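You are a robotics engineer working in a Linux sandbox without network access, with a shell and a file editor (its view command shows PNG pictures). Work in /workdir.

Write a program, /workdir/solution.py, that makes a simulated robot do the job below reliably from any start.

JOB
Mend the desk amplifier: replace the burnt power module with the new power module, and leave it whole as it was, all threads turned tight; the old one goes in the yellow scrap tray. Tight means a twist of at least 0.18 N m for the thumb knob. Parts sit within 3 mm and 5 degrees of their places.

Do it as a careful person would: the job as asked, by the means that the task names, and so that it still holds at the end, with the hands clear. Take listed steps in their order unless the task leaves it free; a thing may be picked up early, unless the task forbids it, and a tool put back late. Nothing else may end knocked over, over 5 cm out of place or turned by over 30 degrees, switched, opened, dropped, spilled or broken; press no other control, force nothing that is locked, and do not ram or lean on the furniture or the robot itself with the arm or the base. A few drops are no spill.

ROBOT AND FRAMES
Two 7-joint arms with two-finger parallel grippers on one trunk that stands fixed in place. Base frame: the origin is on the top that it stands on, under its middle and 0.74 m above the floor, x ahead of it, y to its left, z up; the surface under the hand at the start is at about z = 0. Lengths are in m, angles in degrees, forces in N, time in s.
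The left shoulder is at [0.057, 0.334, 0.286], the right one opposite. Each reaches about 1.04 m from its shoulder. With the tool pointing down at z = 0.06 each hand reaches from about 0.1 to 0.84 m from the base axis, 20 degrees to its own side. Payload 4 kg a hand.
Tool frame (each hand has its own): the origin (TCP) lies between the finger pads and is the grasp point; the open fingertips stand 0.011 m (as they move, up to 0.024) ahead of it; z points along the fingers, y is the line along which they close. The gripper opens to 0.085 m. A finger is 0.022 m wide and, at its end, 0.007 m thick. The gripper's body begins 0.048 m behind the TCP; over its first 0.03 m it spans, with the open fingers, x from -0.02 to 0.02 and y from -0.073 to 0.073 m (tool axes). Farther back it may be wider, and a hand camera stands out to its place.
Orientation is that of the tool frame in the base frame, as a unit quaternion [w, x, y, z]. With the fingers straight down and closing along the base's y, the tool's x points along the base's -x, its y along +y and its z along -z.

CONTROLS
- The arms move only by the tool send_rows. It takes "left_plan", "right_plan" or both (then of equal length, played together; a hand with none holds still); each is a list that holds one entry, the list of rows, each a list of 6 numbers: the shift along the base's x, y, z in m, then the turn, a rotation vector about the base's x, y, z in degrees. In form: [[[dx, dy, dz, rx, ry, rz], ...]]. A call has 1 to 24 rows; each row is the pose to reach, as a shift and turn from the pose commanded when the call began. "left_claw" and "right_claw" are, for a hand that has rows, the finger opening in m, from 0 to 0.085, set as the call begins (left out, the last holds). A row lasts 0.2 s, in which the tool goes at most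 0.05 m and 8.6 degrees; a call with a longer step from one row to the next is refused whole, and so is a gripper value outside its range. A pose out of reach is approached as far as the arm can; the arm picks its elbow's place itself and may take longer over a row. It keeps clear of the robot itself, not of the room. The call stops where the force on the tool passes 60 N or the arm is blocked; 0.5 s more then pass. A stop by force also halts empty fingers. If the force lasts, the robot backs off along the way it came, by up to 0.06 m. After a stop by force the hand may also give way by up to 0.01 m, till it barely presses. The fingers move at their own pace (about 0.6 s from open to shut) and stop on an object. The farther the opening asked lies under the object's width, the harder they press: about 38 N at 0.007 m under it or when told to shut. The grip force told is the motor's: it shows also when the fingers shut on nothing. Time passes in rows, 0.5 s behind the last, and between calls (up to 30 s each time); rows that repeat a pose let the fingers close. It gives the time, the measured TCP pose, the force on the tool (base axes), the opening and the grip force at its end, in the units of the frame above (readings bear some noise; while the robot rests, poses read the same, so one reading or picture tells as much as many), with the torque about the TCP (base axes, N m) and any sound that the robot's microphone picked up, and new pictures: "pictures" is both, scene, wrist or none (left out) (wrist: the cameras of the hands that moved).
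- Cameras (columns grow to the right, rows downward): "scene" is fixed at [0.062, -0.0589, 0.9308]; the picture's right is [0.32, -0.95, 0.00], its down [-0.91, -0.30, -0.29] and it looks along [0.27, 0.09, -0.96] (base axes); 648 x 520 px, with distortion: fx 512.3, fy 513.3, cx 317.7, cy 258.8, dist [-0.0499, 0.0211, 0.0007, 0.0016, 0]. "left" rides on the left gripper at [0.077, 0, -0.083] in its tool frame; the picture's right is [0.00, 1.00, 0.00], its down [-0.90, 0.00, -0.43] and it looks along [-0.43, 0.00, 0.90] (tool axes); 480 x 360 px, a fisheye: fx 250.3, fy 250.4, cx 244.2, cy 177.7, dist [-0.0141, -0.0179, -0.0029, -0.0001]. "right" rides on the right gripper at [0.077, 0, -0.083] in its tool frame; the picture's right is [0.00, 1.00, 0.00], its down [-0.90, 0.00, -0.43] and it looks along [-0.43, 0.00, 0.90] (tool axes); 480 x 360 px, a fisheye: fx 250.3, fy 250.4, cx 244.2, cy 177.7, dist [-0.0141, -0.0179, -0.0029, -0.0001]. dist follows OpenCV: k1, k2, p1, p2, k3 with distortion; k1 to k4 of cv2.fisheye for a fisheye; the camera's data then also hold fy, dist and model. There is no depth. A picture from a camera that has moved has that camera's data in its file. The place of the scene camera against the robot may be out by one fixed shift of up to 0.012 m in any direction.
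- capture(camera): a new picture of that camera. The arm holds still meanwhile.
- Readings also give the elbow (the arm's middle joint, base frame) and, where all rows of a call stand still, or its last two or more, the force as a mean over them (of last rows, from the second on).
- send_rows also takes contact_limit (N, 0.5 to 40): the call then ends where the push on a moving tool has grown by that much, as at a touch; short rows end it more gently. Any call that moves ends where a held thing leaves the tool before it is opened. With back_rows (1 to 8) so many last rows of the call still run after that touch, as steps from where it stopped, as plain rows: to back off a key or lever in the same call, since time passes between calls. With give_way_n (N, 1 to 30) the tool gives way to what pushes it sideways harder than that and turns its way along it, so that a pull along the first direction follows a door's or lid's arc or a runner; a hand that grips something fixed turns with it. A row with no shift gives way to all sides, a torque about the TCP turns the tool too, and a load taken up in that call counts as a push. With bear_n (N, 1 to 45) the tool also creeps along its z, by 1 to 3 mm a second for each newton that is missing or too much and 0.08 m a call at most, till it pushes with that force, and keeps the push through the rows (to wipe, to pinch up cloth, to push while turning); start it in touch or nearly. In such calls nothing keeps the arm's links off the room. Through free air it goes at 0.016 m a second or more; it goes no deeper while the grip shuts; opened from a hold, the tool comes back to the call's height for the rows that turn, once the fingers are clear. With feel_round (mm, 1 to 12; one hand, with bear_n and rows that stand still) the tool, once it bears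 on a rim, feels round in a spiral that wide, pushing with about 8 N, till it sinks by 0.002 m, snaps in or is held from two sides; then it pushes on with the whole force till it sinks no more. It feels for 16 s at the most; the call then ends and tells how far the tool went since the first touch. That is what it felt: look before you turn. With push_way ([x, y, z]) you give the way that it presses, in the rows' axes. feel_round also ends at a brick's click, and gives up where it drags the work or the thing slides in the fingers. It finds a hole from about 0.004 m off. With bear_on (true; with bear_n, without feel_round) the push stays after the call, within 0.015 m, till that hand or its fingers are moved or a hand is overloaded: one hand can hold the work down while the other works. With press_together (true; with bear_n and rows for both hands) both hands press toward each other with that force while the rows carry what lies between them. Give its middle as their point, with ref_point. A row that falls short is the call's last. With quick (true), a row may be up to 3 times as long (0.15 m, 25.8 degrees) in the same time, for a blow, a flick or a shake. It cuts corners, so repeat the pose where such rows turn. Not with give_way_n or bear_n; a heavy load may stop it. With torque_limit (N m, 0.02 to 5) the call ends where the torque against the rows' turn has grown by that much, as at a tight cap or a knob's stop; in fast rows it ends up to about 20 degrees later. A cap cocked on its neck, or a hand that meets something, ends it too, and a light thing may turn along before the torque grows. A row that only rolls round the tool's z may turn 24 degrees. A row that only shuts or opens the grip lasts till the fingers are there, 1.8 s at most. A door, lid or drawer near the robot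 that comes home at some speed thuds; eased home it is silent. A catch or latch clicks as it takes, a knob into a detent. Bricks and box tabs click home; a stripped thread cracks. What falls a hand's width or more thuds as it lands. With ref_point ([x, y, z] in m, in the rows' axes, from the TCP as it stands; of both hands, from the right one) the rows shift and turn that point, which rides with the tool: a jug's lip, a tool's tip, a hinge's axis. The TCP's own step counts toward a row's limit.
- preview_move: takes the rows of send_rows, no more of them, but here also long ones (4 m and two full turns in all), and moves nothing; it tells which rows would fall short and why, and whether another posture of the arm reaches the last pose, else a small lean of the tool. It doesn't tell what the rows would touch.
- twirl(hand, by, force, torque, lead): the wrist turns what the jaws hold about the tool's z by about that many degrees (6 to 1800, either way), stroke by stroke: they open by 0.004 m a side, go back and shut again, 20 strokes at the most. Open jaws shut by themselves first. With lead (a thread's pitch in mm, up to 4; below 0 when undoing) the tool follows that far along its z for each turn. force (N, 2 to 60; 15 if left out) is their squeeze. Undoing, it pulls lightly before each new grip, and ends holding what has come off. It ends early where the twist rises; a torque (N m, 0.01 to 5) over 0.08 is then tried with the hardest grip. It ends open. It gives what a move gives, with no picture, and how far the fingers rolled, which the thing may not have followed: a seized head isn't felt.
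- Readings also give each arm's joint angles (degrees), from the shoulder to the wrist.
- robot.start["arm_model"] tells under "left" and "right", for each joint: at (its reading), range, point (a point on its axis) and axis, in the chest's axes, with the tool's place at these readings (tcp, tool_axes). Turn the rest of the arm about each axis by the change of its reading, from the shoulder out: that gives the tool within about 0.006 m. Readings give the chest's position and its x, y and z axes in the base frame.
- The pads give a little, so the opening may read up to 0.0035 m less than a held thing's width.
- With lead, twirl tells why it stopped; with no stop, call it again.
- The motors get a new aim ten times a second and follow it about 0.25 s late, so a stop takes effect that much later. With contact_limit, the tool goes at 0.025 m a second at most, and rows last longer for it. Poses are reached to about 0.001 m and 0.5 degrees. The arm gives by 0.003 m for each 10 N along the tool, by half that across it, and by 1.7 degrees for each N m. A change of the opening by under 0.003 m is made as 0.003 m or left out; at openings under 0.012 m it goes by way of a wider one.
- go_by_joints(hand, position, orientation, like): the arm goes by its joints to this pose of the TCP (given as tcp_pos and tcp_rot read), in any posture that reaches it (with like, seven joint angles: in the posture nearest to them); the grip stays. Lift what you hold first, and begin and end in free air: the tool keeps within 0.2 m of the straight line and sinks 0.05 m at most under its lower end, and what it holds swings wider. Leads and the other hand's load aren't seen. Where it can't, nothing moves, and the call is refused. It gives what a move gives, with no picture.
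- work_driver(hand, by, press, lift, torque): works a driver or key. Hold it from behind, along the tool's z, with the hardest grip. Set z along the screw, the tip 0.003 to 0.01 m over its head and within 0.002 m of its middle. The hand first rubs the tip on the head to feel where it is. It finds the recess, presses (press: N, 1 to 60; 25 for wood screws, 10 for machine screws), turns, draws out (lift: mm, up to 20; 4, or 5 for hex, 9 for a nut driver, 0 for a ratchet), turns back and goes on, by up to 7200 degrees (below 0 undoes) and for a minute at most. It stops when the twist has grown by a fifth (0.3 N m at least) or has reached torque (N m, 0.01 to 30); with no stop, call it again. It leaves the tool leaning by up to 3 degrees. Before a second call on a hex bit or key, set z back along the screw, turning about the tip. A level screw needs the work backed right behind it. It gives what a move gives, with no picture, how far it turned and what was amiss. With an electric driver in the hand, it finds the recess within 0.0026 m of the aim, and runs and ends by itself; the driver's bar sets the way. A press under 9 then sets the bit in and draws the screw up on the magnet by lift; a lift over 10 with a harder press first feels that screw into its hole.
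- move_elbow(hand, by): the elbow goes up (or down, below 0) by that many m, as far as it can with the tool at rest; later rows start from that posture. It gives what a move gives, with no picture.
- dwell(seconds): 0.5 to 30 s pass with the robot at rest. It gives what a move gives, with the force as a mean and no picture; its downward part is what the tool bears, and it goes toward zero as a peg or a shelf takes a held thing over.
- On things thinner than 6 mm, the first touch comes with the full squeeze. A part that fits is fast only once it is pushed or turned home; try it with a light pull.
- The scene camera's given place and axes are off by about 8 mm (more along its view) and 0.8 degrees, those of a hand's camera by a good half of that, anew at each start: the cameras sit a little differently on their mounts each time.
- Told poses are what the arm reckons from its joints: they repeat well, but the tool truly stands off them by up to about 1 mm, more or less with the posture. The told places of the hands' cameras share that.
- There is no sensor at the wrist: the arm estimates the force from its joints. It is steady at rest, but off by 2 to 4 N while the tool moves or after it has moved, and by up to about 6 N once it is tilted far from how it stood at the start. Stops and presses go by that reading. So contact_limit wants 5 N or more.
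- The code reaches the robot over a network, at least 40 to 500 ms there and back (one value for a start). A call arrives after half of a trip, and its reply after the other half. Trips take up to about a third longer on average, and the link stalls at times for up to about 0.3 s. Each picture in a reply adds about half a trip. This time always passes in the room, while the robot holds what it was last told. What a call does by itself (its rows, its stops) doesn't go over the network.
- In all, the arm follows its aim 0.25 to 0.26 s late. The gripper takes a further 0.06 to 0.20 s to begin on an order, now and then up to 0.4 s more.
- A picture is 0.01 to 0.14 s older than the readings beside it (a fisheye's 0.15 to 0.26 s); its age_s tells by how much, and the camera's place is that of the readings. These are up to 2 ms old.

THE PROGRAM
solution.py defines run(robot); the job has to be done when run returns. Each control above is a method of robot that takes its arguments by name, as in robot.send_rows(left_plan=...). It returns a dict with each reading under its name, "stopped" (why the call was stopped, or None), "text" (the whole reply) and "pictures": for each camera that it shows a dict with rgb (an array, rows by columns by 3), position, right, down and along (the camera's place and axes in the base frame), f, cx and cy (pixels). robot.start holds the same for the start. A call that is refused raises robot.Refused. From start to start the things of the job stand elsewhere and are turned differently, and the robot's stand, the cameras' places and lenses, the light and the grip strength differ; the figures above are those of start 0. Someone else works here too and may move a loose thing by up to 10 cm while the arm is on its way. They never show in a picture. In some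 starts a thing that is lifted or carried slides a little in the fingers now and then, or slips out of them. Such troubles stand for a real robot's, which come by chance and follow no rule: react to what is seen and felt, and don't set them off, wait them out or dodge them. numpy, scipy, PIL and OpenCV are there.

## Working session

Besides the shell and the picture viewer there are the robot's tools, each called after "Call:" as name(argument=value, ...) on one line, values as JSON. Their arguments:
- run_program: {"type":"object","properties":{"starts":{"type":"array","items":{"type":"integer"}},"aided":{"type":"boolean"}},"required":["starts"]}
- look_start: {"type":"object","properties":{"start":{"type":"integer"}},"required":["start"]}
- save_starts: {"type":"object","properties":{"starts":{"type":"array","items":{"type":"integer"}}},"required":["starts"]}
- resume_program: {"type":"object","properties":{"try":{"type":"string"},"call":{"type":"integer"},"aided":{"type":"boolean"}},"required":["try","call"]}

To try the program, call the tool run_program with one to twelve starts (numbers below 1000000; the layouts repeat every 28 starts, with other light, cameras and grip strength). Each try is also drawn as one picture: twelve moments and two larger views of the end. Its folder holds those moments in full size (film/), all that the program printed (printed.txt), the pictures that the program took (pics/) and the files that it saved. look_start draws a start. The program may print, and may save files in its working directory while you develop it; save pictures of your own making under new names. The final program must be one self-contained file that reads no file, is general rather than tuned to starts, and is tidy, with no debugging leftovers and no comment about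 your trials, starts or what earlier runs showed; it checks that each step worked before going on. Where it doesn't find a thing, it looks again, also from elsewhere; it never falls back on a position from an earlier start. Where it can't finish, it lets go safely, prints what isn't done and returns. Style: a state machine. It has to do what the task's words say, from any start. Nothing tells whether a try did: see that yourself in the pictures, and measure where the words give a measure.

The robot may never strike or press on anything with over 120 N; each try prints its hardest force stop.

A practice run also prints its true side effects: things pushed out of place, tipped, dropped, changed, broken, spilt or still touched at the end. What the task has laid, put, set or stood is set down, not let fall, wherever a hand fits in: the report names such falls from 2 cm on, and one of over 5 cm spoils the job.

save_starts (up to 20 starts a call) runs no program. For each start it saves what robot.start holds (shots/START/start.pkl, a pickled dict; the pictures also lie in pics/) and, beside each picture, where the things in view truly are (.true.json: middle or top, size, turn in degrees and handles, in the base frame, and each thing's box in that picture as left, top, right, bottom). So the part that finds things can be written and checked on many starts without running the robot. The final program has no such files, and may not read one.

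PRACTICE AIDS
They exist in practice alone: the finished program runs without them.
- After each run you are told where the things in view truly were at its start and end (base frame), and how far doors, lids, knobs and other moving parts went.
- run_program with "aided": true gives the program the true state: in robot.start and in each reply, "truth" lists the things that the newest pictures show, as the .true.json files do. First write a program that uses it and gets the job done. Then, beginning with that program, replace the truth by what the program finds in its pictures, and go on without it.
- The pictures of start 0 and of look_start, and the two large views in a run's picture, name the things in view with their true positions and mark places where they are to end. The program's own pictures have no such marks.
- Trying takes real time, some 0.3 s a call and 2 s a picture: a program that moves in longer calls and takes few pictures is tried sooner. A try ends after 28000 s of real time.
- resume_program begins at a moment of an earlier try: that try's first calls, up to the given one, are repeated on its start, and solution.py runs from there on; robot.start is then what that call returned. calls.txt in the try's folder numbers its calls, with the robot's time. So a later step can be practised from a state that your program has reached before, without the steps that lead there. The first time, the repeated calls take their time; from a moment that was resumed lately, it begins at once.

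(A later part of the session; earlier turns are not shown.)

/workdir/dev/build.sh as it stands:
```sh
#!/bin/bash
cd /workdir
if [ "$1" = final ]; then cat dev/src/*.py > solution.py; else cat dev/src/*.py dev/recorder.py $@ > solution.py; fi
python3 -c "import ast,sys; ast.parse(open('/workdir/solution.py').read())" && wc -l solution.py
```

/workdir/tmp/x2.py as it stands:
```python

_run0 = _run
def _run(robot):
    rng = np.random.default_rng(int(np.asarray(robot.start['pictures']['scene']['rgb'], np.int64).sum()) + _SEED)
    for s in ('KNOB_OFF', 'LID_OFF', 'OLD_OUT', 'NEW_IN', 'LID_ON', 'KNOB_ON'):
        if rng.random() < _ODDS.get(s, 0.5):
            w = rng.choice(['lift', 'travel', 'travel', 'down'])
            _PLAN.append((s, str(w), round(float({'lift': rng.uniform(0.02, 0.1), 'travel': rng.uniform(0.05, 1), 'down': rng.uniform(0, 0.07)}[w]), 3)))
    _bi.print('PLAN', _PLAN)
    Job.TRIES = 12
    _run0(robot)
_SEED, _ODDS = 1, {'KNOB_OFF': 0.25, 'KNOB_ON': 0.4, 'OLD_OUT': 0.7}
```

Call:
run_program(starts=[59,60,61,62,63,64,65,66,67,68,69,70])

```text
start 59: the program ran to its end; ended at 756 s after 195 calls; force stops 0; side effects: none; picture: runs/040_start59/film.png
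truly, at the start (base frame, m): amplifier case middle [0.198, -0.006, 0.04], turned -67.0 degrees; amplifier lid middle [0.199, -0.006, 0.055], turned -67.0 degrees; new power module middle [0.039, -0.147, 0.018], turned -159.0 degrees; thumb knob middle [0.199, -0.006, 0.075], turned -67.0 degrees; scrap tray top [0.2, 0.195, 0.004], turned -90.0 degrees; leaflet middle [0.466, -0.036, 0.133], turned -75.0 degrees; water bottle middle [0.37, 0.47, 0.127], turned -70.0 degrees; parts bin middle [0.57, 0.5, 0.083], turned -90.0 degrees; yellow scrap tray middle [0.2, 0.195, 0.012], turned -90.0 degrees; mug middle [0.23, 0.48, 0.068], turned -120.0 degrees
truly, at the end (base frame, m): amplifier case middle [0.198, -0.007, 0.04], turned -67.0 degrees; amplifier lid middle [0.199, -0.007, 0.055], turned -67.0 degrees; thumb knob middle [0.199, -0.007, 0.075], turned -54.0 degrees; burnt power module middle [0.2, 0.196, 0.022], turned -90.0 degrees; scrap tray top [0.2, 0.195, 0.004], turned -90.0 degrees
The amplifier is mended.

start 60: the program ran to its end; ended at 714 s after 192 calls; force stops 0; side effects: none; picture: runs/040_start60/film.png
truly, at the start (base frame, m): amplifier case middle [0.22, -0.093, 0.04], turned -57.0 degrees; amplifier lid middle [0.221, -0.093, 0.055], turned -57.0 degrees; new power module middle [0.077, -0.2, 0.018], turned 151.0 degrees; thumb knob middle [0.221, -0.093, 0.075], turned -57.0 degrees; scrap tray top [0.25, 0.195, 0.004], turned -90.0 degrees; leaflet middle [0.439, -0.07, 0.133], turned -89.0 degrees
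truly, at the end (base frame, m): amplifier case middle [0.22, -0.094, 0.04], turned -58.0 degrees; amplifier lid middle [0.221, -0.094, 0.055], turned -58.0 degrees; thumb knob middle [0.221, -0.093, 0.075], turned -99.0 degrees; burnt power module middle [0.251, 0.196, 0.022], turned 0.0 degrees; scrap tray top [0.25, 0.195, 0.004], turned -90.0 degrees
The amplifier is mended.

start 61: the program ran to its end; ended at 908 s after 239 calls; force stops 0; side effects: none; picture: runs/040_start61/film.png
truly, at the start (base frame, m): amplifier case middle [0.19, 0.019, 0.04], turned -104.0 degrees; amplifier lid middle [0.19, 0.019, 0.055], turned -104.0 degrees; new power module middle [0.219, -0.153, 0.018], turned -98.0 degrees; thumb knob middle [0.19, 0.019, 0.075], turned -104.0 degrees; scrap tray top [0.25, 0.195, 0.004], turned -90.0 degrees; leaflet middle [0.468, -0.036, 0.133], turned -75.0 degrees; water bottle middle [0.42, 0.47, 0.127], turned -70.0 degrees; yellow scrap tray middle [0.25, 0.195, 0.012], turned -90.0 degrees; parts bin middle [0.62, 0.5, 0.083], turned -90.0 degrees; mug middle [0.28, 0.48, 0.068], turned -120.0 degrees
truly, at the end (base frame, m): amplifier case middle [0.189, 0.019, 0.04], turned -104.0 degrees; amplifier lid middle [0.19, 0.019, 0.055], turned -103.0 degrees; thumb knob middle [0.19, 0.019, 0.075], turned -101.0 degrees; burnt power module middle [0.25, 0.197, 0.022], turned -90.0 degrees; scrap tray top [0.25, 0.195, 0.004], turned -90.0 degrees
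While trying to unscrew the thumb knob: the thumb knob slipped out of the fingers.
While trying to unscrew the thumb knob: the thumb knob was shifted to where it can be gripped.
The amplifier is mended.

start 62: the program ran to its end; ended at 719 s after 193 calls; force stops 0; side effects: none; picture: runs/040_start62/film.png
truly, at the start (base frame, m): amplifier case middle [0.215, 0.023, 0.04], turned -91.0 degrees; amplifier lid middle [0.215, 0.023, 0.055], turned -91.0 degrees; new power module middle [0.121, -0.137, 0.018], turned -89.0 degrees; thumb knob middle [0.215, 0.023, 0.075], turned -91.0 degrees; scrap tray top [0.25, 0.195, 0.004], turned -90.0 degrees; leaflet middle [0.466, 0.087, 0.133], turned -84.0 degrees; lid middle [0.42, 0.47, 0.23], turned -70.0 degrees; yellow scrap tray middle [0.25, 0.195, 0.012], turned -90.0 degrees; water bottle middle [0.42, 0.47, 0.127], turned -70.0 degrees
truly, at the end (base frame, m): amplifier case middle [0.215, 0.023, 0.04], turned -91.0 degrees; amplifier lid middle [0.216, 0.023, 0.055], turned -91.0 degrees; thumb knob middle [0.216, 0.023, 0.075], turned 35.0 degrees; burnt power module middle [0.25, 0.195, 0.022], turned -45.0 degrees; scrap tray top [0.25, 0.195, 0.004], turned -90.0 degrees
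truly, parts that move: kitchen scale tare button slides from 0 (shut) to 2 (open) mm: -0 at the start, -0 to -0 on the way, -0 at the end
The amplifier is mended.

start 63: the program ran to its end; ended at 758 s after 201 calls; force stops 0; side effects: none; picture: runs/040_start63/film.png
truly, at the start (base frame, m): amplifier case middle [0.193, 0.08, 0.04], turned 80.0 degrees; amplifier lid middle [0.192, 0.08, 0.055], turned 80.0 degrees; new power module middle [0.221, 0.289, 0.018], turned 118.0 degrees; thumb knob middle [0.192, 0.08, 0.075], turned 80.0 degrees; scrap tray top [0.05, -0.195, 0.004], turned 90.0 degrees
truly, at the end (base frame, m): amplifier case middle [0.192, 0.081, 0.04], turned 80.0 degrees; amplifier lid middle [0.192, 0.081, 0.055], turned 80.0 degrees; thumb knob middle [0.192, 0.081, 0.075], turned 67.0 degrees; burnt power module middle [0.05, -0.195, 0.022], turned -135.0 degrees; scrap tray top [0.05, -0.195, 0.004], turned 90.0 degrees
The amplifier is mended.

start 64: the program ran to its end; ended at 833 s after 216 calls; force stops 0; side effects: none; picture: runs/040_start64/film.png
truly, at the start (base frame, m): amplifier case middle [0.203, 0.017, 0.04], turned -117.0 degrees; amplifier lid middle [0.203, 0.017, 0.055], turned -117.0 degrees; new power module middle [0.247, -0.168, 0.018], turned 34.0 degrees; thumb knob middle [0.203, 0.017, 0.075], turned -117.0 degrees; scrap tray top [0.25, 0.195, 0.004], turned -90.0 degrees; leaflet middle [0.494, 0.071, 0.133], turned -111.0 degrees; lid middle [0.42, 0.47, 0.23], turned -70.0 degrees; yellow scrap tray middle [0.25, 0.195, 0.012], turned -90.0 degrees; water bottle middle [0.42, 0.47, 0.127], turned -70.0 degrees; mug middle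 [0.28, 0.48, 0.068], turned -120.0 degrees
truly, at the end (base frame, m): amplifier case middle [0.202, 0.017, 0.04], turned -117.0 degrees; amplifier lid middle [0.203, 0.018, 0.055], turned -117.0 degrees; new power module middle [0.185, -0.019, 0.025], turned -117.0 degrees; thumb knob middle [0.203, 0.017, 0.075], turned 170.0 degrees; burnt power module middle [0.249, 0.196, 0.022], turned -180.0 degrees; scrap tray top [0.25, 0.195, 0.004], turned -90.0 degrees
truly, parts that move: kitchen scale tare button slides from 0 (shut) to 2 (open) mm: -0 at the start, -0 to -0 on the way, -0 at the end
While trying to plug the new module in: the new module is no longer where it was.
The amplifier is mended.

start 65: the program ran to its end; ended at 1083 s after 274 calls; force stops 0; side effects: none; picture: runs/040_start65/film.png
truly, at the start (base frame, m): amplifier case middle [0.258, 0.008, 0.04], turned -117.0 degrees; amplifier lid middle [0.259, 0.008, 0.055], turned -117.0 degrees; new power module middle [0.093, -0.063, 0.018], turned -165.0 degrees; thumb knob middle [0.259, 0.008, 0.075], turned -117.0 degrees; scrap tray top [0.25, 0.195, 0.004], turned -90.0 degrees; lid middle [0.42, 0.47, 0.23], turned -70.0 degrees; water bottle middle [0.42, 0.47, 0.127], turned -70.0 degrees; leaflet middle [0.502, 0.102, 0.133], turned -82.0 degrees; parts bin middle [0.62, 0.5, 0.083], turned -90.0 degrees; black mini breadboard middle [0.685, 0.472, 0.028], turned -98.0 degrees; mug middle [0.28, 0.48, 0.068], turned -120.0 degrees; yellow scrap tray middle [0.25, 0.195, 0.012], turned -90.0 degrees; yellow mini breadboard middle [0.685, 0.53, 0.028], turned -78.0 degrees
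truly, at the end (base frame, m): amplifier case middle [0.258, 0.008, 0.04], turned -118.0 degrees; amplifier lid middle [0.258, 0.008, 0.055], turned -118.0 degrees; thumb knob middle [0.258, 0.008, 0.075], turned -176.0 degrees; burnt power module middle [0.252, 0.195, 0.022], turned 180.0 degrees; scrap tray top [0.25, 0.195, 0.004], turned -90.0 degrees
While trying to put the burnt module into the scrap tray: the burnt module slipped out of the fingers.
While trying to put the burnt module into the scrap tray: the burnt module was shifted to where it can be gripped.
While trying to plug the new module in: the new module was shifted to where it can be gripped.
The amplifier is mended.

start 66: the program ran to its end; ended at 784 s after 188 calls; force stops 0; side effects: none; picture: runs/040_start66/film.png
truly, at the start (base frame, m): amplifier case middle [0.206, 0.01, 0.04], turned -126.0 degrees; amplifier lid middle [0.207, 0.01, 0.055], turned -126.0 degrees; new power module middle [0.182, -0.135, 0.018], turned 80.0 degrees; thumb knob middle [0.207, 0.01, 0.075], turned -126.0 degrees; scrap tray top [0.25, 0.195, 0.004], turned -90.0 degrees; lid middle [0.42, 0.47, 0.23], turned -70.0 degrees; water bottle middle [0.42, 0.47, 0.127], turned -70.0 degrees; leaflet middle [0.472, 0.041, 0.133], turned -82.0 degrees; mug middle [0.28, 0.48, 0.068], turned -120.0 degrees; parts bin middle [0.62, 0.5, 0.083], turned -90.0 degrees; yellow scrap tray middle [0.25, 0.195, 0.012], turned -90.0 degrees; yellow mini breadboard middle [0.685, 0.53, 0.028], turned -78.0 degrees; kitchen scale tare button middle [0.274, 0.625, 0.039], slid to -0.0 (shut 0.0, open 0.002)
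truly, at the end (base frame, m): amplifier case middle [0.205, 0.01, 0.04], turned -127.0 degrees; amplifier lid middle [0.206, 0.01, 0.055], turned -127.0 degrees; thumb knob middle [0.206, 0.01, 0.075], turned 132.0 degrees; burnt power module middle [0.249, 0.196, 0.022], turned 179.0 degrees
truly, parts that move: kitchen scale tare button slides from 0 (shut) to 2 (open) mm: -0 at the start, -0 to -0 on the way, -0 at the end
The amplifier is mended.

start 67: the program ran to its end; ended at 726 s after 192 calls; force stops 0; side effects: none; picture: runs/040_start67/film.png
truly, at the start (base frame, m): amplifier case middle [0.202, 0.028, 0.04], turned -96.0 degrees; amplifier lid middle [0.203, 0.028, 0.055], turned -96.0 degrees; new power module middle [0.23, -0.137, 0.018], turned 130.0 degrees; thumb knob middle [0.203, 0.028, 0.075], turned -96.0 degrees; scrap tray top [0.25, 0.195, 0.004], turned -90.0 degrees; lid middle [0.42, 0.47, 0.23], turned -70.0 degrees; leaflet middle [0.503, -0.052, 0.133], turned -87.0 degrees; water bottle middle [0.42, 0.47, 0.127], turned -70.0 degrees; parts bin middle [0.62, 0.5, 0.083], turned -90.0 degrees; mug middle [0.28, 0.48, 0.068], turned -120.0 degrees; yellow scrap tray middle [0.25, 0.195, 0.012], turned -90.0 degrees; yellow mini breadboard middle [0.685, 0.53, 0.028], turned -78.0 degrees
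truly, at the end (base frame, m): amplifier case middle [0.203, 0.028, 0.04], turned -96.0 degrees; amplifier lid middle [0.203, 0.027, 0.055], turned -96.0 degrees; thumb knob middle [0.203, 0.028, 0.075], turned 164.0 degrees; burnt power module middle [0.25, 0.196, 0.022], turned -90.0 degrees; scrap tray top [0.25, 0.196, 0.004], turned -90.0 degrees
The amplifier is mended.

start 68: the program ran to its end; ended at 1249 s after 321 calls; force stops 0; side effects: none; picture: runs/040_start68/film.png
truly, at the start (base frame, m): amplifier case middle [0.178, -0.03, 0.04], turned -131.0 degrees; amplifier lid middle [0.178, -0.031, 0.055], turned -131.0 degrees; new power module middle [0.099, -0.184, 0.018], turned -55.0 degrees; thumb knob middle [0.178, -0.031, 0.075], turned -131.0 degrees; scrap tray top [0.25, 0.195, 0.004], turned -90.0 degrees; leaflet middle [0.442, -0.134, 0.133], turned -103.0 degrees; yellow scrap tray middle [0.25, 0.195, 0.012], turned -90.0 degrees; lid middle [0.42, 0.47, 0.23], turned -70.0 degrees
truly, at the end (base frame, m): amplifier case middle [0.177, -0.031, 0.04], turned -131.0 degrees; amplifier lid middle [0.178, -0.031, 0.055], turned -131.0 degrees; thumb knob middle [0.178, -0.031, 0.075], turned -147.0 degrees; burnt power module middle [0.252, 0.197, 0.022], turned -179.0 degrees; scrap tray top [0.251, 0.196, 0.004], turned -90.0 degrees
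truly, parts that move: kitchen scale tare button slides from 0 (shut) to 2 (open) mm: -0 at the start, -0 to -0 on the way, -0 at the end
While trying to put the burnt module into the scrap tray: the burnt module slipped out of the fingers.
While trying to put the burnt module into the scrap tray: the burnt module was let go before it stood upright.
While trying to put the burnt module into the scrap tray: the burnt module was let go before it stood upright.
While trying to put the burnt module into the scrap tray: the burnt module was let go before it stood upright.
The amplifier is mended.

start 69: the program ran to its end; ended at 779 s after 201 calls; force stops 0; side effects: none; picture: runs/040_start69/film.png
truly, at the start (base frame, m): amplifier case middle [0.237, -0.029, 0.04], turned -123.0 degrees; amplifier lid middle [0.237, -0.029, 0.055], turned -123.0 degrees; new power module middle [0.178, -0.257, 0.018], turned -136.0 degrees; thumb knob middle [0.237, -0.029, 0.075], turned -123.0 degrees; scrap tray top [0.25, 0.195, 0.004], turned -90.0 degrees; leaflet middle [0.528, 0.029, 0.133], turned -79.0 degrees; lid middle [0.42, 0.47, 0.23], turned -70.0 degrees; yellow scrap tray middle [0.25, 0.195, 0.012], turned -90.0 degrees; water bottle middle [0.42, 0.47, 0.127], turned -70.0 degrees
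truly, at the end (base frame, m): amplifier case middle [0.236, -0.029, 0.04], turned -123.0 degrees; amplifier lid middle [0.237, -0.03, 0.055], turned -123.0 degrees; thumb knob middle [0.237, -0.03, 0.075], turned -120.0 degrees; burnt power module middle [0.25, 0.196, 0.022], turned -90.0 degrees; scrap tray top [0.25, 0.196, 0.004], turned -90.0 degrees
While trying to plug the new module in: the new module stands elsewhere now.
The amplifier is mended.

start 70: the program ran to its end; ended at 1368 s after 387 calls; force stops 0; side effects: none; picture: runs/040_start70/film.png
truly, at the start (base frame, m): amplifier case middle [0.181, 0.006, 0.04], turned -80.0 degrees; amplifier lid middle [0.181, 0.006, 0.055], turned -80.0 degrees; new power module middle [0.11, -0.228, 0.018], turned 68.0 degrees; thumb knob middle [0.181, 0.006, 0.075], turned -80.0 degrees; scrap tray top [0.25, 0.195, 0.004], turned -90.0 degrees; leaflet middle [0.444, -0.108, 0.133], turned -76.0 degrees; lid middle [0.42, 0.47, 0.23], turned -70.0 degrees; yellow scrap tray middle [0.25, 0.195, 0.012], turned -90.0 degrees; water bottle middle [0.42, 0.47, 0.127], turned -70.0 degrees; mug middle [0.28, 0.48, 0.068], turned -120.0 degrees
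truly, at the end (base frame, m): amplifier case middle [0.18, 0.005, 0.04], turned -80.0 degrees; amplifier lid middle [0.18, 0.005, 0.055], turned -80.0 degrees; thumb knob middle [0.181, 0.006, 0.075], turned -179.0 degrees; burnt power module middle [0.249, 0.195, 0.022], turned -45.0 degrees; scrap tray top [0.25, 0.195, 0.004], turned -90.0 degrees
truly, parts that move: kitchen scale tare button slides from 0 (shut) to 2 (open) mm: -0 at the start, -0 to -0 on the way, -0 at the end
While trying to plug the new module in: the new module slipped out of the fingers.
While trying to plug the new module in: the new module was let go before it stood upright.
While trying to plug the new module in: the new module was let go before it stood upright.
While trying to put the lid back on: the lid slipped out of the fingers.
While trying to put the lid back on: the lid was shifted to where it can be gripped.
While trying to set the thumb knob on its stud: the thumb knob stands elsewhere now.
While trying to set the thumb knob on its stud: the thumb knob stands elsewhere now.
While trying to set the thumb knob on its stud: the thumb knob was shifted to where it can be gripped.
The amplifier is mended.
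```

View /workdir/runs/040_start70/film.png

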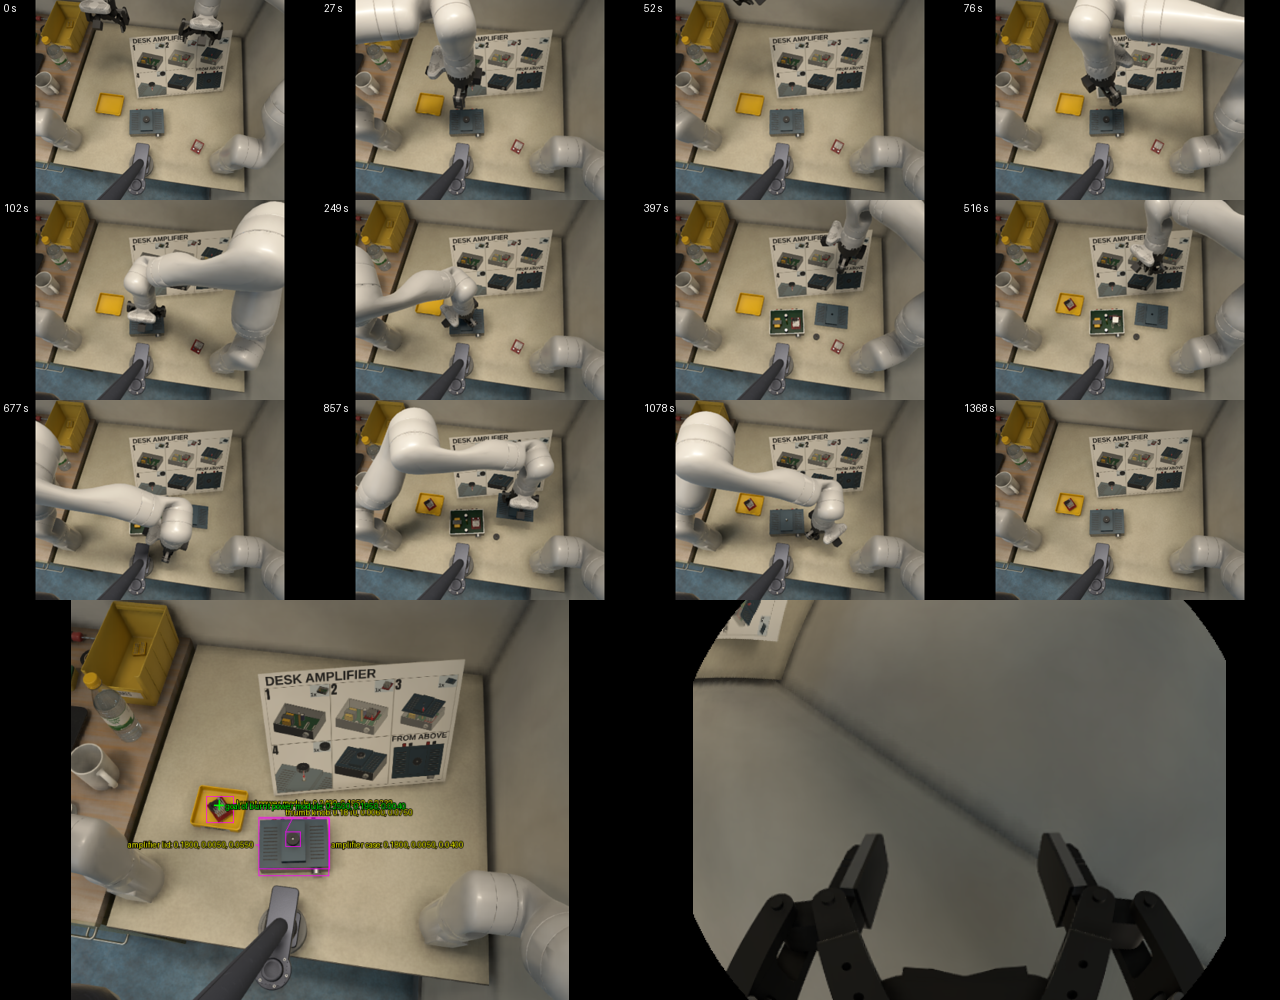

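```bash
cd /workdir; ls runs/040_start70 runs/040_start70/film; ls runs/040_start70/pics | wc -l; grep -n "twirl" runs/040_start70/calls.txt | cut -c1-330; grep -n -i "snap\|thud\|click" runs/040_start70/calls.txt | cut -c1-200; sed -n 1,5p runs/040_start70/calls.txt | cut -c1-300
```

```text
runs/040_start70:
calls.txt
film
film.png
pics
printed.txt
solution.py

runs/040_start70/film:
00_0s.png
01_27s.png
02_52s.png
03_76s.png
04_102s.png
05_249s.png
06_397s.png
07_516s.png
08_677s.png
09_857s.png
10_1078s.png
11_1368s.png
214
46:46 180.2 s twirl
47:47 249.3 s twirl
48:48 316.7 s twirl
380:380 1247.7 s twirl
381:381 1309.2 s twirl
382:382 1359.5 s twirl
1 2.7 s go_by_joints
2 5.6 s go_by_joints
3 8.1 s go_by_joints
4 10.3 s go_by_joints
5 10.5 s capture
```

```bash
cd /workdir; sed -i "s/^_SEED, _ODDS = .*/_SEED, _ODDS = 2, {'KNOB_OFF': 0.45, 'KNOB_ON': 0.45, 'OLD_OUT': 0.5, 'LID_OFF': 0.3, 'LID_ON': 0.3, 'NEW_IN': 0.45}/" tmp/x2.py; dev/build.sh tmp/inj.py tmp/x2.py
```

```text
2096 solution.py
```

Call:
run_program(starts=[7,9,12,13,14,16,17,21,22,24,25,26], aided=true)

```text
start 7: the program ran to its end; ended at 1408 s after 309 calls; force stops 0; side effects: none; picture: runs/041_start7/film.png
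truly, at the start (base frame, m): amplifier case middle [0.193, 0.08, 0.04], turned 80.0 degrees; amplifier lid middle [0.192, 0.08, 0.055], turned 80.0 degrees; new power module middle [0.221, 0.289, 0.018], turned 118.0 degrees; thumb knob middle [0.192, 0.08, 0.075], turned 80.0 degrees; scrap tray top [0.05, -0.195, 0.004], turned 90.0 degrees
truly, at the end (base frame, m): amplifier case middle [0.192, 0.08, 0.04], turned 81.0 degrees; amplifier lid middle [0.192, 0.08, 0.055], turned 81.0 degrees; new power module middle [0.221, 0.289, 0.018], turned 118.0 degrees; thumb knob middle [0.208, 0.13, 0.059], turned -168.0 degrees; scrap tray top [0.05, -0.195, 0.004], turned 90.0 degrees
PLAN [('KNOB_OFF', 'travel', 0.41)]
INJECT ('KNOB_OFF', 'travel', 0.41) thumb knob (0.2084 0.1300 0.0955) y85.8 t1.1
While trying to unscrew the thumb knob: the thumb knob slipped out of the fingers.
While trying to unscrew the thumb knob: the thumb knob is nowhere to be seen.
While trying to unscrew the thumb knob: the thumb knob is nowhere to be seen.
Not done: unscrew the thumb knob; take the lid off; put the burnt module into the scrap tray; plug the new module in; put the lid back on; set the thumb knob on its stud; turn the thumb knob tight.

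start 9: the program ran to its end; ended at 1207 s after 230 calls; force stops 0; side effects: amp knob on the floor; picture: runs/041_start9/film.png
truly, at the start (base frame, m): amplifier case middle [0.258, 0.008, 0.04], turned -117.0 degrees; amplifier lid middle [0.259, 0.008, 0.055], turned -117.0 degrees; new power module middle [0.093, -0.063, 0.018], turned -165.0 degrees; thumb knob middle [0.259, 0.008, 0.075], turned -117.0 degrees; scrap tray top [0.25, 0.195, 0.004], turned -90.0 degrees; lid middle [0.42, 0.47, 0.23], turned -70.0 degrees; leaflet middle [0.502, 0.102, 0.133], turned -82.0 degrees; water bottle middle [0.42, 0.47, 0.127], turned -70.0 degrees; yellow scrap tray middle [0.25, 0.195, 0.012], turned -90.0 degrees; mug middle [0.28, 0.48, 0.068], turned -120.0 degrees; parts bin middle [0.62, 0.5, 0.083], turned -90.0 degrees
truly, at the end (base frame, m): amplifier case middle [0.258, 0.008, 0.04], turned -117.0 degrees; amplifier lid middle [0.259, 0.008, 0.055], turned -117.0 degrees; new power module middle [0.093, -0.063, 0.018], turned -165.0 degrees
truly, parts that move: kitchen scale tare button slides from 0 (shut) to 2 (open) mm: -0 at the start, -0 to -0 on the way, -0 at the end
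PLAN [('KNOB_OFF', 'lift', 0.062), ('OLD_OUT', 'lift', 0.052)]
INJECT ('KNOB_OFF', 'lift', 0.062) thumb knob (0.2591 0.0075 0.1419) y-27.4 t1.1
While trying to unscrew the thumb knob: the thumb knob slipped out of the fingers.
While trying to unscrew the thumb knob: no hand can get at the thumb knob.
While trying to unscrew the thumb knob: no hand can get at the thumb knob.
While trying to unscrew the thumb knob: no hand can get at the thumb knob.
While trying to unscrew the thumb knob: no hand can get at the thumb knob.
While trying to unscrew the thumb knob: no hand can get at the thumb knob.
While trying to unscrew the thumb knob: no hand can get at the thumb knob.
While trying to unscrew the thumb knob: no hand can get at the thumb knob.
While trying to unscrew the thumb knob: no hand can get at the thumb knob.
While trying to unscrew the thumb knob: no hand can get at the thumb knob.
While trying to unscrew the thumb knob: no hand can get at the thumb knob.
While trying to unscrew the thumb knob: no hand can get at the thumb knob.
Not done: unscrew the thumb knob; take the lid off; put the burnt module into the scrap tray; plug the new module in; put the lid back on; set the thumb knob on its stud; turn the thumb knob tight.

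start 12: the program ran to its end; ended at 1394 s after 297 calls; force stops 0; side effects: none; picture: runs/041_start12/film.png
truly, at the start (base frame, m): amplifier case middle [0.178, -0.03, 0.04], turned -131.0 degrees; amplifier lid middle [0.178, -0.031, 0.055], turned -131.0 degrees; new power module middle [0.099, -0.184, 0.018], turned -55.0 degrees; thumb knob middle [0.178, -0.031, 0.075], turned -131.0 degrees; scrap tray top [0.25, 0.195, 0.004], turned -90.0 degrees; leaflet middle [0.442, -0.134, 0.133], turned -103.0 degrees; yellow scrap tray middle [0.25, 0.195, 0.012], turned -90.0 degrees; lid middle [0.42, 0.47, 0.23], turned -70.0 degrees; water bottle middle [0.42, 0.47, 0.127], turned -70.0 degrees
truly, at the end (base frame, m): amplifier case middle [0.177, -0.031, 0.04], turned -131.0 degrees; amplifier lid middle [0.391, 0.204, 0.013], turned -89.0 degrees; new power module middle [0.099, -0.184, 0.018], turned -55.0 degrees; thumb knob middle [0.272, 0.061, 0.007], turned -89.0 degrees; burnt power module middle [0.321, 0.002, 0.018], turned -179.0 degrees; scrap tray top [0.25, 0.195, 0.004], turned -90.0 degrees
truly, parts that move: kitchen scale tare button slides from 0 (shut) to 2 (open) mm: -0 at the start, -0 to -0 on the way, -0 at the end
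PLAN [('KNOB_OFF', 'down', 0.025), ('OLD_OUT', 'lift', 0.086)]
INJECT ('KNOB_OFF', 'down', 0.025) thumb knob (0.2721 0.0602 0.0363) y-119.7 t0.2
While trying to unscrew the thumb knob: the thumb knob slipped out of the fingers.
INJECT ('OLD_OUT', 'lift', 0.086) burnt module (0.1515 -0.0608 0.0931) y-131.9 t0.2
While trying to put the burnt module into the scrap tray: the burnt module slipped out of the fingers.
While trying to put the burnt module into the scrap tray: the burnt module is nowhere to be seen.
While trying to put the burnt module into the scrap tray: something lies where the burnt module was to go.
While trying to put the burnt module into the scrap tray: something lies where the burnt module was to go.
While trying to put the burnt module into the scrap tray: something lies where the burnt module was to go.
While trying to put the burnt module into the scrap tray: something lies where the burnt module was to go.
Not done: put the burnt module into the scrap tray; plug the new module in; put the lid back on; set the thumb knob on its stud; turn the thumb knob tight.
While letting go: something lies where the burnt module was to go.

start 13: the program ran to its end; ended at 2537 s after 641 calls; force stops 0; side effects: none; picture: runs/041_start13/film.png
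truly, at the start (base frame, m): amplifier case middle [0.237, -0.029, 0.04], turned -123.0 degrees; amplifier lid middle [0.237, -0.029, 0.055], turned -123.0 degrees; new power module middle [0.178, -0.257, 0.018], turned -136.0 degrees; thumb knob middle [0.237, -0.029, 0.075], turned -123.0 degrees; scrap tray top [0.25, 0.195, 0.004], turned -90.0 degrees; leaflet middle [0.528, 0.029, 0.133], turned -79.0 degrees; lid middle [0.42, 0.47, 0.23], turned -70.0 degrees; yellow scrap tray middle [0.25, 0.195, 0.012], turned -90.0 degrees; water bottle middle [0.42, 0.47, 0.127], turned -70.0 degrees
truly, at the end (base frame, m): amplifier case middle [0.237, -0.029, 0.04], turned -123.0 degrees; amplifier lid middle [0.358, -0.237, 0.013], turned -149.0 degrees; new power module middle [0.176, -0.157, 0.019], turned 61.0 degrees; thumb knob middle [0.324, 0.058, 0.007], turned -87.0 degrees; burnt power module middle [0.25, 0.195, 0.022], turned 45.0 degrees; scrap tray top [0.25, 0.195, 0.004], turned -90.0 degrees
truly, parts that move: kitchen scale tare button slides from 0 (shut) to 2 (open) mm: -0 at the start, -0 to -0 on the way, -0 at the end
PLAN [('KNOB_OFF', 'travel', 0.868), ('LID_OFF', 'travel', 0.987), ('OLD_OUT', 'down', 0.005), ('NEW_IN', 'travel', 0.417), ('LID_ON', 'travel', 0.935), ('KNOB_ON', 'lift', 0.051)]
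INJECT ('KNOB_OFF', 'travel', 0.868) thumb knob (0.3247 0.0574 0.0962) y-110.3 t0.3
While trying to unscrew the thumb knob: the thumb knob slipped out of the fingers.
INJECT ('LID_OFF', 'travel', 0.987) lid (0.3592 -0.2369 0.1204) y30.5 t0.2
While trying to take the lid off: the lid slipped out of the fingers.
INJECT ('OLD_OUT', 'down', 0.005) burnt module (0.2498 0.1972 0.0209) y-90.3 t0.2
While trying to put the burnt module into the scrap tray: the burnt module slipped out of the fingers.
While trying to put the burnt module into the scrap tray: the burnt module was shifted to where it can be gripped.
While trying to put the burnt module into the scrap tray: the burnt module slipped out of the fingers.
While trying to put the burnt module into the scrap tray: the burnt module slipped out of the fingers.
While trying to put the burnt module into the scrap tray: the burnt module was let go before it stood upright.
While trying to plug the new module in: the new module stands elsewhere now.
INJECT ('NEW_IN', 'travel', 0.417) new module (0.2037 -0.1827 0.0978) y-130.9 t0.3
While trying to plug the new module in: the new module slipped out of the fingers.
While trying to plug the new module in: the new module was let go before it stood upright.
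While trying to plug the new module in: the new module was let go before it stood upright.
While trying to plug the new module in: the new module was let go before it stood upright.
While trying to plug the new module in: the new module was let go before it stood upright.
While trying to plug the new module in: the new module was let go before it stood upright.
While trying to plug the new module in: the new module was let go before it stood upright.
While trying to plug the new module in: the new module was let go before it stood upright.
While trying to plug the new module in: the new module was let go before it stood upright.
While trying to plug the new module in: the new module was let go before it stood upright.
While trying to plug the new module in: the new module was let go before it stood upright.
Not done: plug the new module in; put the lid back on; set the thumb knob on its stud; turn the thumb knob tight.

start 14: the program ran to its end; ended at 1125 s after 324 calls; force stops 0; side effects: none; picture: runs/041_start14/film.png
truly, at the start (base frame, m): amplifier case middle [0.181, 0.006, 0.04], turned -80.0 degrees; amplifier lid middle [0.181, 0.006, 0.055], turned -80.0 degrees; new power module middle [0.11, -0.228, 0.018], turned 68.0 degrees; thumb knob middle [0.181, 0.006, 0.075], turned -80.0 degrees; scrap tray top [0.25, 0.195, 0.004], turned -90.0 degrees; leaflet middle [0.444, -0.107, 0.133], turned -76.0 degrees; lid middle [0.42, 0.47, 0.23], turned -70.0 degrees; water bottle middle [0.42, 0.47, 0.127], turned -70.0 degrees; yellow scrap tray middle [0.25, 0.195, 0.012], turned -90.0 degrees; mug middle [0.28, 0.48, 0.068], turned -120.0 degrees
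truly, at the end (base frame, m): amplifier case middle [0.18, 0.006, 0.04], turned -81.0 degrees; amplifier lid middle [0.18, 0.006, 0.055], turned -81.0 degrees; thumb knob middle [0.181, 0.006, 0.075], turned -180.0 degrees; burnt power module middle [0.25, 0.195, 0.022], turned -45.0 degrees; scrap tray top [0.25, 0.195, 0.004], turned -90.0 degrees
PLAN [('LID_OFF', 'lift', 0.097), ('KNOB_ON', 'down', 0.006)]
INJECT ('LID_OFF', 'lift', 0.097) lid (0.1807 0.0061 0.1396) y-80.2 t0.2
While trying to take the lid off: the lid slipped out of the fingers.
While trying to take the lid off: the lid was shifted to where it can be gripped.
While trying to plug the new module in: the new module stands elsewhere now.
INJECT ('KNOB_ON', 'down', 0.006) thumb knob (0.1803 0.0060 0.0932) y99.8 t0.1
While trying to set the thumb knob on its stud: the thumb knob slipped out of the fingers.
While trying to set the thumb knob on its stud: the thumb knob was shifted to where it can be gripped.
The amplifier is mended.

start 16: the program ran to its end; ended at 1588 s after 432 calls; force stops 0; side effects: none; picture: runs/041_start16/film.png
truly, at the start (base frame, m): amplifier case middle [0.171, -0.026, 0.04], turned -46.0 degrees; amplifier lid middle [0.172, -0.026, 0.055], turned -46.0 degrees; new power module middle [0.255, -0.238, 0.018], turned 133.0 degrees; thumb knob middle [0.172, -0.026, 0.075], turned -46.0 degrees; scrap tray top [0.25, 0.195, 0.004], turned -90.0 degrees; leaflet middle [0.487, 0.007, 0.133], turned -89.0 degrees; yellow scrap tray middle [0.25, 0.195, 0.012], turned -90.0 degrees; lid middle [0.42, 0.47, 0.23], turned -70.0 degrees; water bottle middle [0.42, 0.47, 0.127], turned -70.0 degrees
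truly, at the end (base frame, m): amplifier case middle [0.171, -0.026, 0.04], turned -46.0 degrees; amplifier lid middle [0.171, -0.025, 0.055], turned -46.0 degrees; thumb knob middle [0.172, -0.026, 0.075], turned -61.0 degrees; burnt power module middle [0.249, 0.199, 0.022], turned -91.0 degrees; scrap tray top [0.249, 0.199, 0.004], turned -91.0 degrees
PLAN [('LID_OFF', 'lift', 0.05), ('OLD_OUT', 'travel', 0.701)]
INJECT ('LID_OFF', 'lift', 0.05) lid (0.1729 -0.0266 0.0912) y-46.0 t0.2
While trying to take the lid off: the lid slipped out of the fingers.
While trying to take the lid off: the lid was shifted to where it can be gripped.
INJECT ('OLD_OUT', 'travel', 0.701) burnt module (0.2442 0.1242 0.1011) y-13.9 t0.0
While trying to put the burnt module into the scrap tray: the burnt module slipped out of the fingers.
While trying to put the lid back on: the lid slipped out of the fingers.
While trying to put the lid back on: the lid slipped out of the fingers.
While trying to put the lid back on: the lid slipped out of the fingers.
While trying to put the lid back on: the right arm stopped on its way: stopped (right hand): the arm was blocked; the commanded pose is now the measured one.
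While trying to put the lid back on: the right arm stopped on its way: stopped (right hand): the arm was blocked; the commanded pose is now the measured one.
While trying to put the lid back on: the right arm stopped on its way: stopped (right hand): the arm was blocked; the commanded pose is now the measured one.
While trying to put the lid back on: the right arm stopped on its way: stopped (right hand): the arm was blocked; the commanded pose is now the measured one.
While trying to put the lid back on: the lid slipped out of the fingers.
The amplifier is mended.

start 17: the program ran to its end; ended at 1060 s after 286 calls; force stops 0; side effects: none; picture: runs/041_start17/film.png
truly, at the start (base frame, m): amplifier case middle [0.22, -0.009, 0.04], turned -60.0 degrees; amplifier lid middle [0.221, -0.009, 0.055], turned -60.0 degrees; new power module middle [0.168, -0.254, 0.018], turned -102.0 degrees; thumb knob middle [0.221, -0.009, 0.075], turned -60.0 degrees; scrap tray top [0.25, 0.195, 0.004], turned -90.0 degrees; leaflet middle [0.467, 0.006, 0.133], turned -100.0 degrees; lid middle [0.42, 0.47, 0.23], turned -70.0 degrees; yellow scrap tray middle [0.25, 0.195, 0.012], turned -90.0 degrees; water bottle middle [0.42, 0.47, 0.127], turned -70.0 degrees; mug middle [0.28, 0.48, 0.068], turned -120.0 degrees; parts bin middle [0.62, 0.5, 0.083], turned -90.0 degrees
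truly, at the end (base frame, m): amplifier case middle [0.221, -0.01, 0.04], turned -60.0 degrees; amplifier lid middle [0.221, -0.01, 0.055], turned -60.0 degrees; thumb knob middle [0.221, -0.01, 0.075], turned -62.0 degrees; burnt power module middle [0.25, 0.195, 0.022], turned -45.0 degrees; scrap tray top [0.25, 0.195, 0.004], turned -90.0 degrees
truly, parts that move: kitchen scale tare button slides from 0 (shut) to 2 (open) mm: -0 at the start, -0 to -0 on the way, -0 at the end
PLAN [('LID_ON', 'travel', 0.718), ('KNOB_ON', 'travel', 0.532)]
INJECT ('LID_ON', 'travel', 0.718) lid (0.2875 -0.1184 0.1605) y-51.1 t0.1
While trying to put the lid back on: the lid slipped out of the fingers.
While trying to put the lid back on: the lid was shifted to where it can be gripped.
INJECT ('KNOB_ON', 'travel', 0.532) thumb knob (0.1836 -0.0596 0.0961) y-163.9 t0.1
While trying to set the thumb knob on its stud: the thumb knob slipped out of the fingers.
The amplifier is mended.

start 21: the program ran to its end; ended at 1601 s after 368 calls; force stops 0; side effects: amp module burnt on the floor; picture: runs/041_start21/film.png
truly, at the start (base frame, m): amplifier case middle [0.215, -0.047, 0.04], turned 77.0 degrees; amplifier lid middle [0.214, -0.046, 0.055], turned 77.0 degrees; new power module middle [-0.002, 0.095, 0.018], turned 103.0 degrees; thumb knob middle [0.214, -0.046, 0.075], turned 77.0 degrees; scrap tray top [0.05, -0.195, 0.004], turned 90.0 degrees
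truly, at the end (base frame, m): amplifier case middle [0.215, -0.046, 0.04], turned 77.0 degrees; amplifier lid middle [0.211, 0.133, 0.013], turned 0.0 degrees; new power module middle [-0.002, 0.095, 0.018], turned 103.0 degrees; thumb knob middle [0.213, -0.18, 0.007], turned 105.0 degrees; burnt power module middle [0.454, -0.196, -0.722], turned 107.0 degrees; scrap tray top [0.042, -0.197, 0.004], turned 92.0 degrees
truly, parts that move: kitchen scale tare button slides from 0 (shut) to 2 (open) mm: -0 at the start, -0 to -0 on the way, -0 at the end; top desk drawer slides from 0 (shut) to 360 (open) mm: 0 at the start, 0 to 0 on the way, 0 at the end
PLAN [('KNOB_OFF', 'down', 0.058), ('LID_OFF', 'down', 0.009), ('OLD_OUT', 'travel', 0.643)]
INJECT ('KNOB_OFF', 'down', 0.058) thumb knob (0.2120 -0.1799 0.0695) y-119.9 t0.2
While trying to unscrew the thumb knob: the thumb knob slipped out of the fingers.
INJECT ('LID_OFF', 'down', 0.009) lid (0.2119 0.1318 0.0198) y0.0 t0.0
While trying to take the lid off: the lid slipped out of the fingers.
INJECT ('OLD_OUT', 'travel', 0.643) burnt module (0.1302 -0.1377 0.0970) y56.5 t0.2
While trying to put the burnt module into the scrap tray: the burnt module slipped out of the fingers.
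While trying to put the burnt module into the scrap tray: the left arm has no free way.
While trying to put the burnt module into the scrap tray: the burnt module slipped out of the fingers.
While trying to put the burnt module into the scrap tray: the burnt module was let go before it stood upright.
While trying to put the burnt module into the scrap tray: the left arm has no free way.
While trying to put the burnt module into the scrap tray: the burnt module was let go before it stood upright.
While trying to put the burnt module into the scrap tray: the burnt module was shifted to where it can be gripped.
While trying to put the burnt module into the scrap tray: the burnt module stands elsewhere now.
While trying to put the burnt module into the scrap tray: the burnt module stands elsewhere now.
While trying to put the burnt module into the scrap tray: the burnt module slipped out of the fingers.
While trying to put the burnt module into the scrap tray: the burnt module is nowhere to be seen.
Not done: put the burnt module into the scrap tray; plug the new module in; put the lid back on; set the thumb knob on its stud; turn the thumb knob tight.

start 22: the program ran to its end; ended at 1136 s after 267 calls; force stops 0; side effects: none; picture: runs/041_start22/film.png
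truly, at the start (base frame, m): amplifier case middle [0.22, 0.071, 0.04], turned 60.0 degrees; amplifier lid middle [0.22, 0.072, 0.055], turned 60.0 degrees; new power module middle [0.071, 0.129, 0.018], turned -2.0 degrees; thumb knob middle [0.22, 0.072, 0.075], turned 60.0 degrees; scrap tray top [0.05, -0.195, 0.004], turned 90.0 degrees
truly, at the end (base frame, m): amplifier case middle [0.22, 0.072, 0.04], turned 60.0 degrees; amplifier lid middle [0.224, -0.12, 0.013], turned 0.0 degrees; new power module middle [0.071, 0.129, 0.018], turned -2.0 degrees; thumb knob middle [0.236, 0.218, 0.007], turned 179.0 degrees; burnt power module middle [0.068, -0.203, 0.023], turned -18.0 degrees; scrap tray top [0.049, -0.193, 0.004], turned 89.0 degrees
truly, parts that move: top desk drawer slides from 0 (shut) to 360 (open) mm: 0 at the start, 0 to 0 on the way, 0 at the end
PLAN [('KNOB_OFF', 'lift', 0.073), ('OLD_OUT', 'down', 0.066), ('LID_ON', 'lift', 0.059)]
INJECT ('KNOB_OFF', 'lift', 0.073) thumb knob (0.2193 0.0712 0.1546) y100.3 t0.7
While trying to unscrew the thumb knob: the thumb knob slipped out of the fingers.
While trying to unscrew the thumb knob: the thumb knob was shifted to where it can be gripped.
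While trying to put the burnt module into the scrap tray: the burnt module slipped out of the fingers.
While trying to put the burnt module into the scrap tray: go_by_joints was refused: it found no way there; nothing moved.
While trying to put the burnt module into the scrap tray: the right arm has no free way.
While trying to put the burnt module into the scrap tray: the burnt module slipped out of the fingers.
While trying to put the burnt module into the scrap tray: go_by_joints was refused: it found no way there; nothing moved.
While trying to put the burnt module into the scrap tray: the burnt module is nowhere to be seen.
Not done: put the burnt module into the scrap tray; plug the new module in; put the lid back on; set the thumb knob on its stud; turn the thumb knob tight.

start 24: the program ran to its end; ended at 1370 s after 372 calls; force stops 0; side effects: none; picture: runs/041_start24/film.png
truly, at the start (base frame, m): amplifier case middle [0.245, -0.055, 0.04], turned -102.0 degrees; amplifier lid middle [0.246, -0.055, 0.055], turned -102.0 degrees; new power module middle [0.331, -0.239, 0.018], turned 7.0 degrees; thumb knob middle [0.246, -0.055, 0.075], turned -102.0 degrees; scrap tray top [0.25, 0.195, 0.004], turned -90.0 degrees; leaflet middle [0.523, 0.017, 0.133], turned -84.0 degrees; lid middle [0.42, 0.47, 0.23], turned -70.0 degrees; yellow scrap tray middle [0.25, 0.195, 0.012], turned -90.0 degrees; water bottle middle [0.42, 0.47, 0.127], turned -70.0 degrees
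truly, at the end (base frame, m): amplifier case middle [0.246, -0.056, 0.04], turned -102.0 degrees; amplifier lid middle [0.246, -0.056, 0.055], turned -102.0 degrees; thumb knob middle [0.246, -0.056, 0.075], turned -15.0 degrees; burnt power module middle [0.249, 0.196, 0.022], turned -45.0 degrees; scrap tray top [0.25, 0.195, 0.004], turned -90.0 degrees
PLAN [('KNOB_OFF', 'lift', 0.088), ('NEW_IN', 'lift', 0.086), ('LID_ON', 'down', 0.039)]
INJECT ('KNOB_OFF', 'lift', 0.088) thumb knob (0.2459 -0.0548 0.1704) y-41.5 t0.3
While trying to unscrew the thumb knob: the thumb knob slipped out of the fingers.
While trying to unscrew the thumb knob: the thumb knob was shifted to where it can be gripped.
INJECT ('NEW_IN', 'lift', 0.086) new module (0.3304 -0.2396 0.0866) y7.3 t0.3
While trying to plug the new module in: the new module slipped out of the fingers.
While trying to plug the new module in: the new module slipped out of the fingers.
INJECT ('LID_ON', 'down', 0.039) lid (0.2459 -0.0561 0.1187) y78.5 t0.3
While trying to put the lid back on: the lid slipped out of the fingers.
While trying to put the lid back on: the lid was shifted to where it can be gripped.
The amplifier is mended.

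start 25: the program ran to its end; ended at 1197 s after 347 calls; force stops 0; side effects: none; picture: runs/041_start25/film.png
truly, at the start (base frame, m): amplifier case middle [0.193, -0.02, 0.04], turned -68.0 degrees; amplifier lid middle [0.194, -0.02, 0.055], turned -68.0 degrees; new power module middle [0.17, -0.311, 0.018], turned -96.0 degrees; thumb knob middle [0.194, -0.02, 0.075], turned -68.0 degrees; scrap tray top [0.25, 0.195, 0.004], turned -90.0 degrees; leaflet middle [0.471, 0.006, 0.133], turned -75.0 degrees; yellow scrap tray middle [0.25, 0.195, 0.012], turned -90.0 degrees; lid middle [0.42, 0.47, 0.23], turned -70.0 degrees
truly, at the end (base frame, m): amplifier case middle [0.193, -0.021, 0.04], turned -69.0 degrees; amplifier lid middle [0.194, -0.02, 0.055], turned -69.0 degrees; thumb knob middle [0.193, -0.021, 0.075], turned -135.0 degrees; burnt power module middle [0.249, 0.195, 0.022], turned -45.0 degrees; scrap tray top [0.25, 0.195, 0.004], turned -90.0 degrees
PLAN [('KNOB_OFF', 'down', 0.034), ('NEW_IN', 'down', 0.001), ('KNOB_ON', 'lift', 0.025)]
INJECT ('KNOB_OFF', 'down', 0.034) thumb knob (0.1037 -0.1319 0.0462) y-149.7 t0.3
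While trying to unscrew the thumb knob: the thumb knob slipped out of the fingers.
INJECT ('NEW_IN', 'down', 0.001) new module (0.1278 0.1078 0.0119) y-60.1 t0.1
While trying to plug the new module in: the new module slipped out of the fingers.
While trying to plug the new module in: the new module stands elsewhere now.
While trying to plug the new module in: the fingers met something above the new module.
While trying to plug the new module in: the new module was shifted to where it can be gripped.
INJECT ('KNOB_ON', 'lift', 0.025) thumb knob (0.1037 -0.1315 0.0260) y-149.6 t0.2
While trying to set the thumb knob on its stud: the thumb knob slipped out of the fingers.
While trying to set the thumb knob on its stud: the thumb knob was let go before it stood upright.
The amplifier is mended.

start 26: the program ran to its end; ended at 1439 s after 282 calls; force stops 0; side effects: none; picture: runs/041_start26/film.png
truly, at the start (base frame, m): amplifier case middle [0.155, -0.023, 0.04], turned -13.0 degrees; amplifier lid middle [0.155, -0.022, 0.055], turned -13.0 degrees; new power module middle [0.039, -0.164, 0.018], turned 167.0 degrees; thumb knob middle [0.155, -0.022, 0.075], turned -13.0 degrees; scrap tray top [0.25, 0.195, 0.004], turned -90.0 degrees; leaflet middle [0.43, 0.011, 0.133], turned -87.0 degrees; lid middle [0.42, 0.47, 0.23], turned -70.0 degrees; yellow scrap tray middle [0.25, 0.195, 0.012], turned -90.0 degrees; water bottle middle [0.42, 0.47, 0.127], turned -70.0 degrees
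truly, at the end (base frame, m): amplifier case middle [0.155, -0.023, 0.04], turned -14.0 degrees; amplifier lid middle [0.236, -0.228, 0.013], turned -149.0 degrees; new power module middle [0.039, -0.164, 0.018], turned 167.0 degrees; thumb knob middle [0.129, -0.144, 0.007], turned 45.0 degrees; burnt power module middle [0.231, 0.227, 0.025], turned -14.0 degrees; scrap tray top [0.249, 0.197, 0.004], turned -90.0 degrees
truly, parts that move: kitchen scale tare button slides from 0 (shut) to 2 (open) mm: -0 at the start, -0 to -0 on the way, -0 at the end
PLAN [('LID_OFF', 'down', 0.057), ('OLD_OUT', 'travel', 0.773)]
INJECT ('LID_OFF', 'down', 0.057) lid (0.2357 -0.2278 0.0692) y-150.1 t0.1
While trying to take the lid off: the lid slipped out of the fingers.
INJECT ('OLD_OUT', 'travel', 0.773) burnt module (0.2430 0.1461 0.0994) y-3.6 t0.4
While trying to put the burnt module into the scrap tray: the burnt module slipped out of the fingers.
While trying to put the burnt module into the scrap tray: the burnt module is nowhere to be seen.
While trying to put the burnt module into the scrap tray: the burnt module is nowhere to be seen.
Not done: put the burnt module into the scrap tray; plug the new module in; put the lid back on; set the thumb knob on its stud; turn the thumb knob tight.
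```

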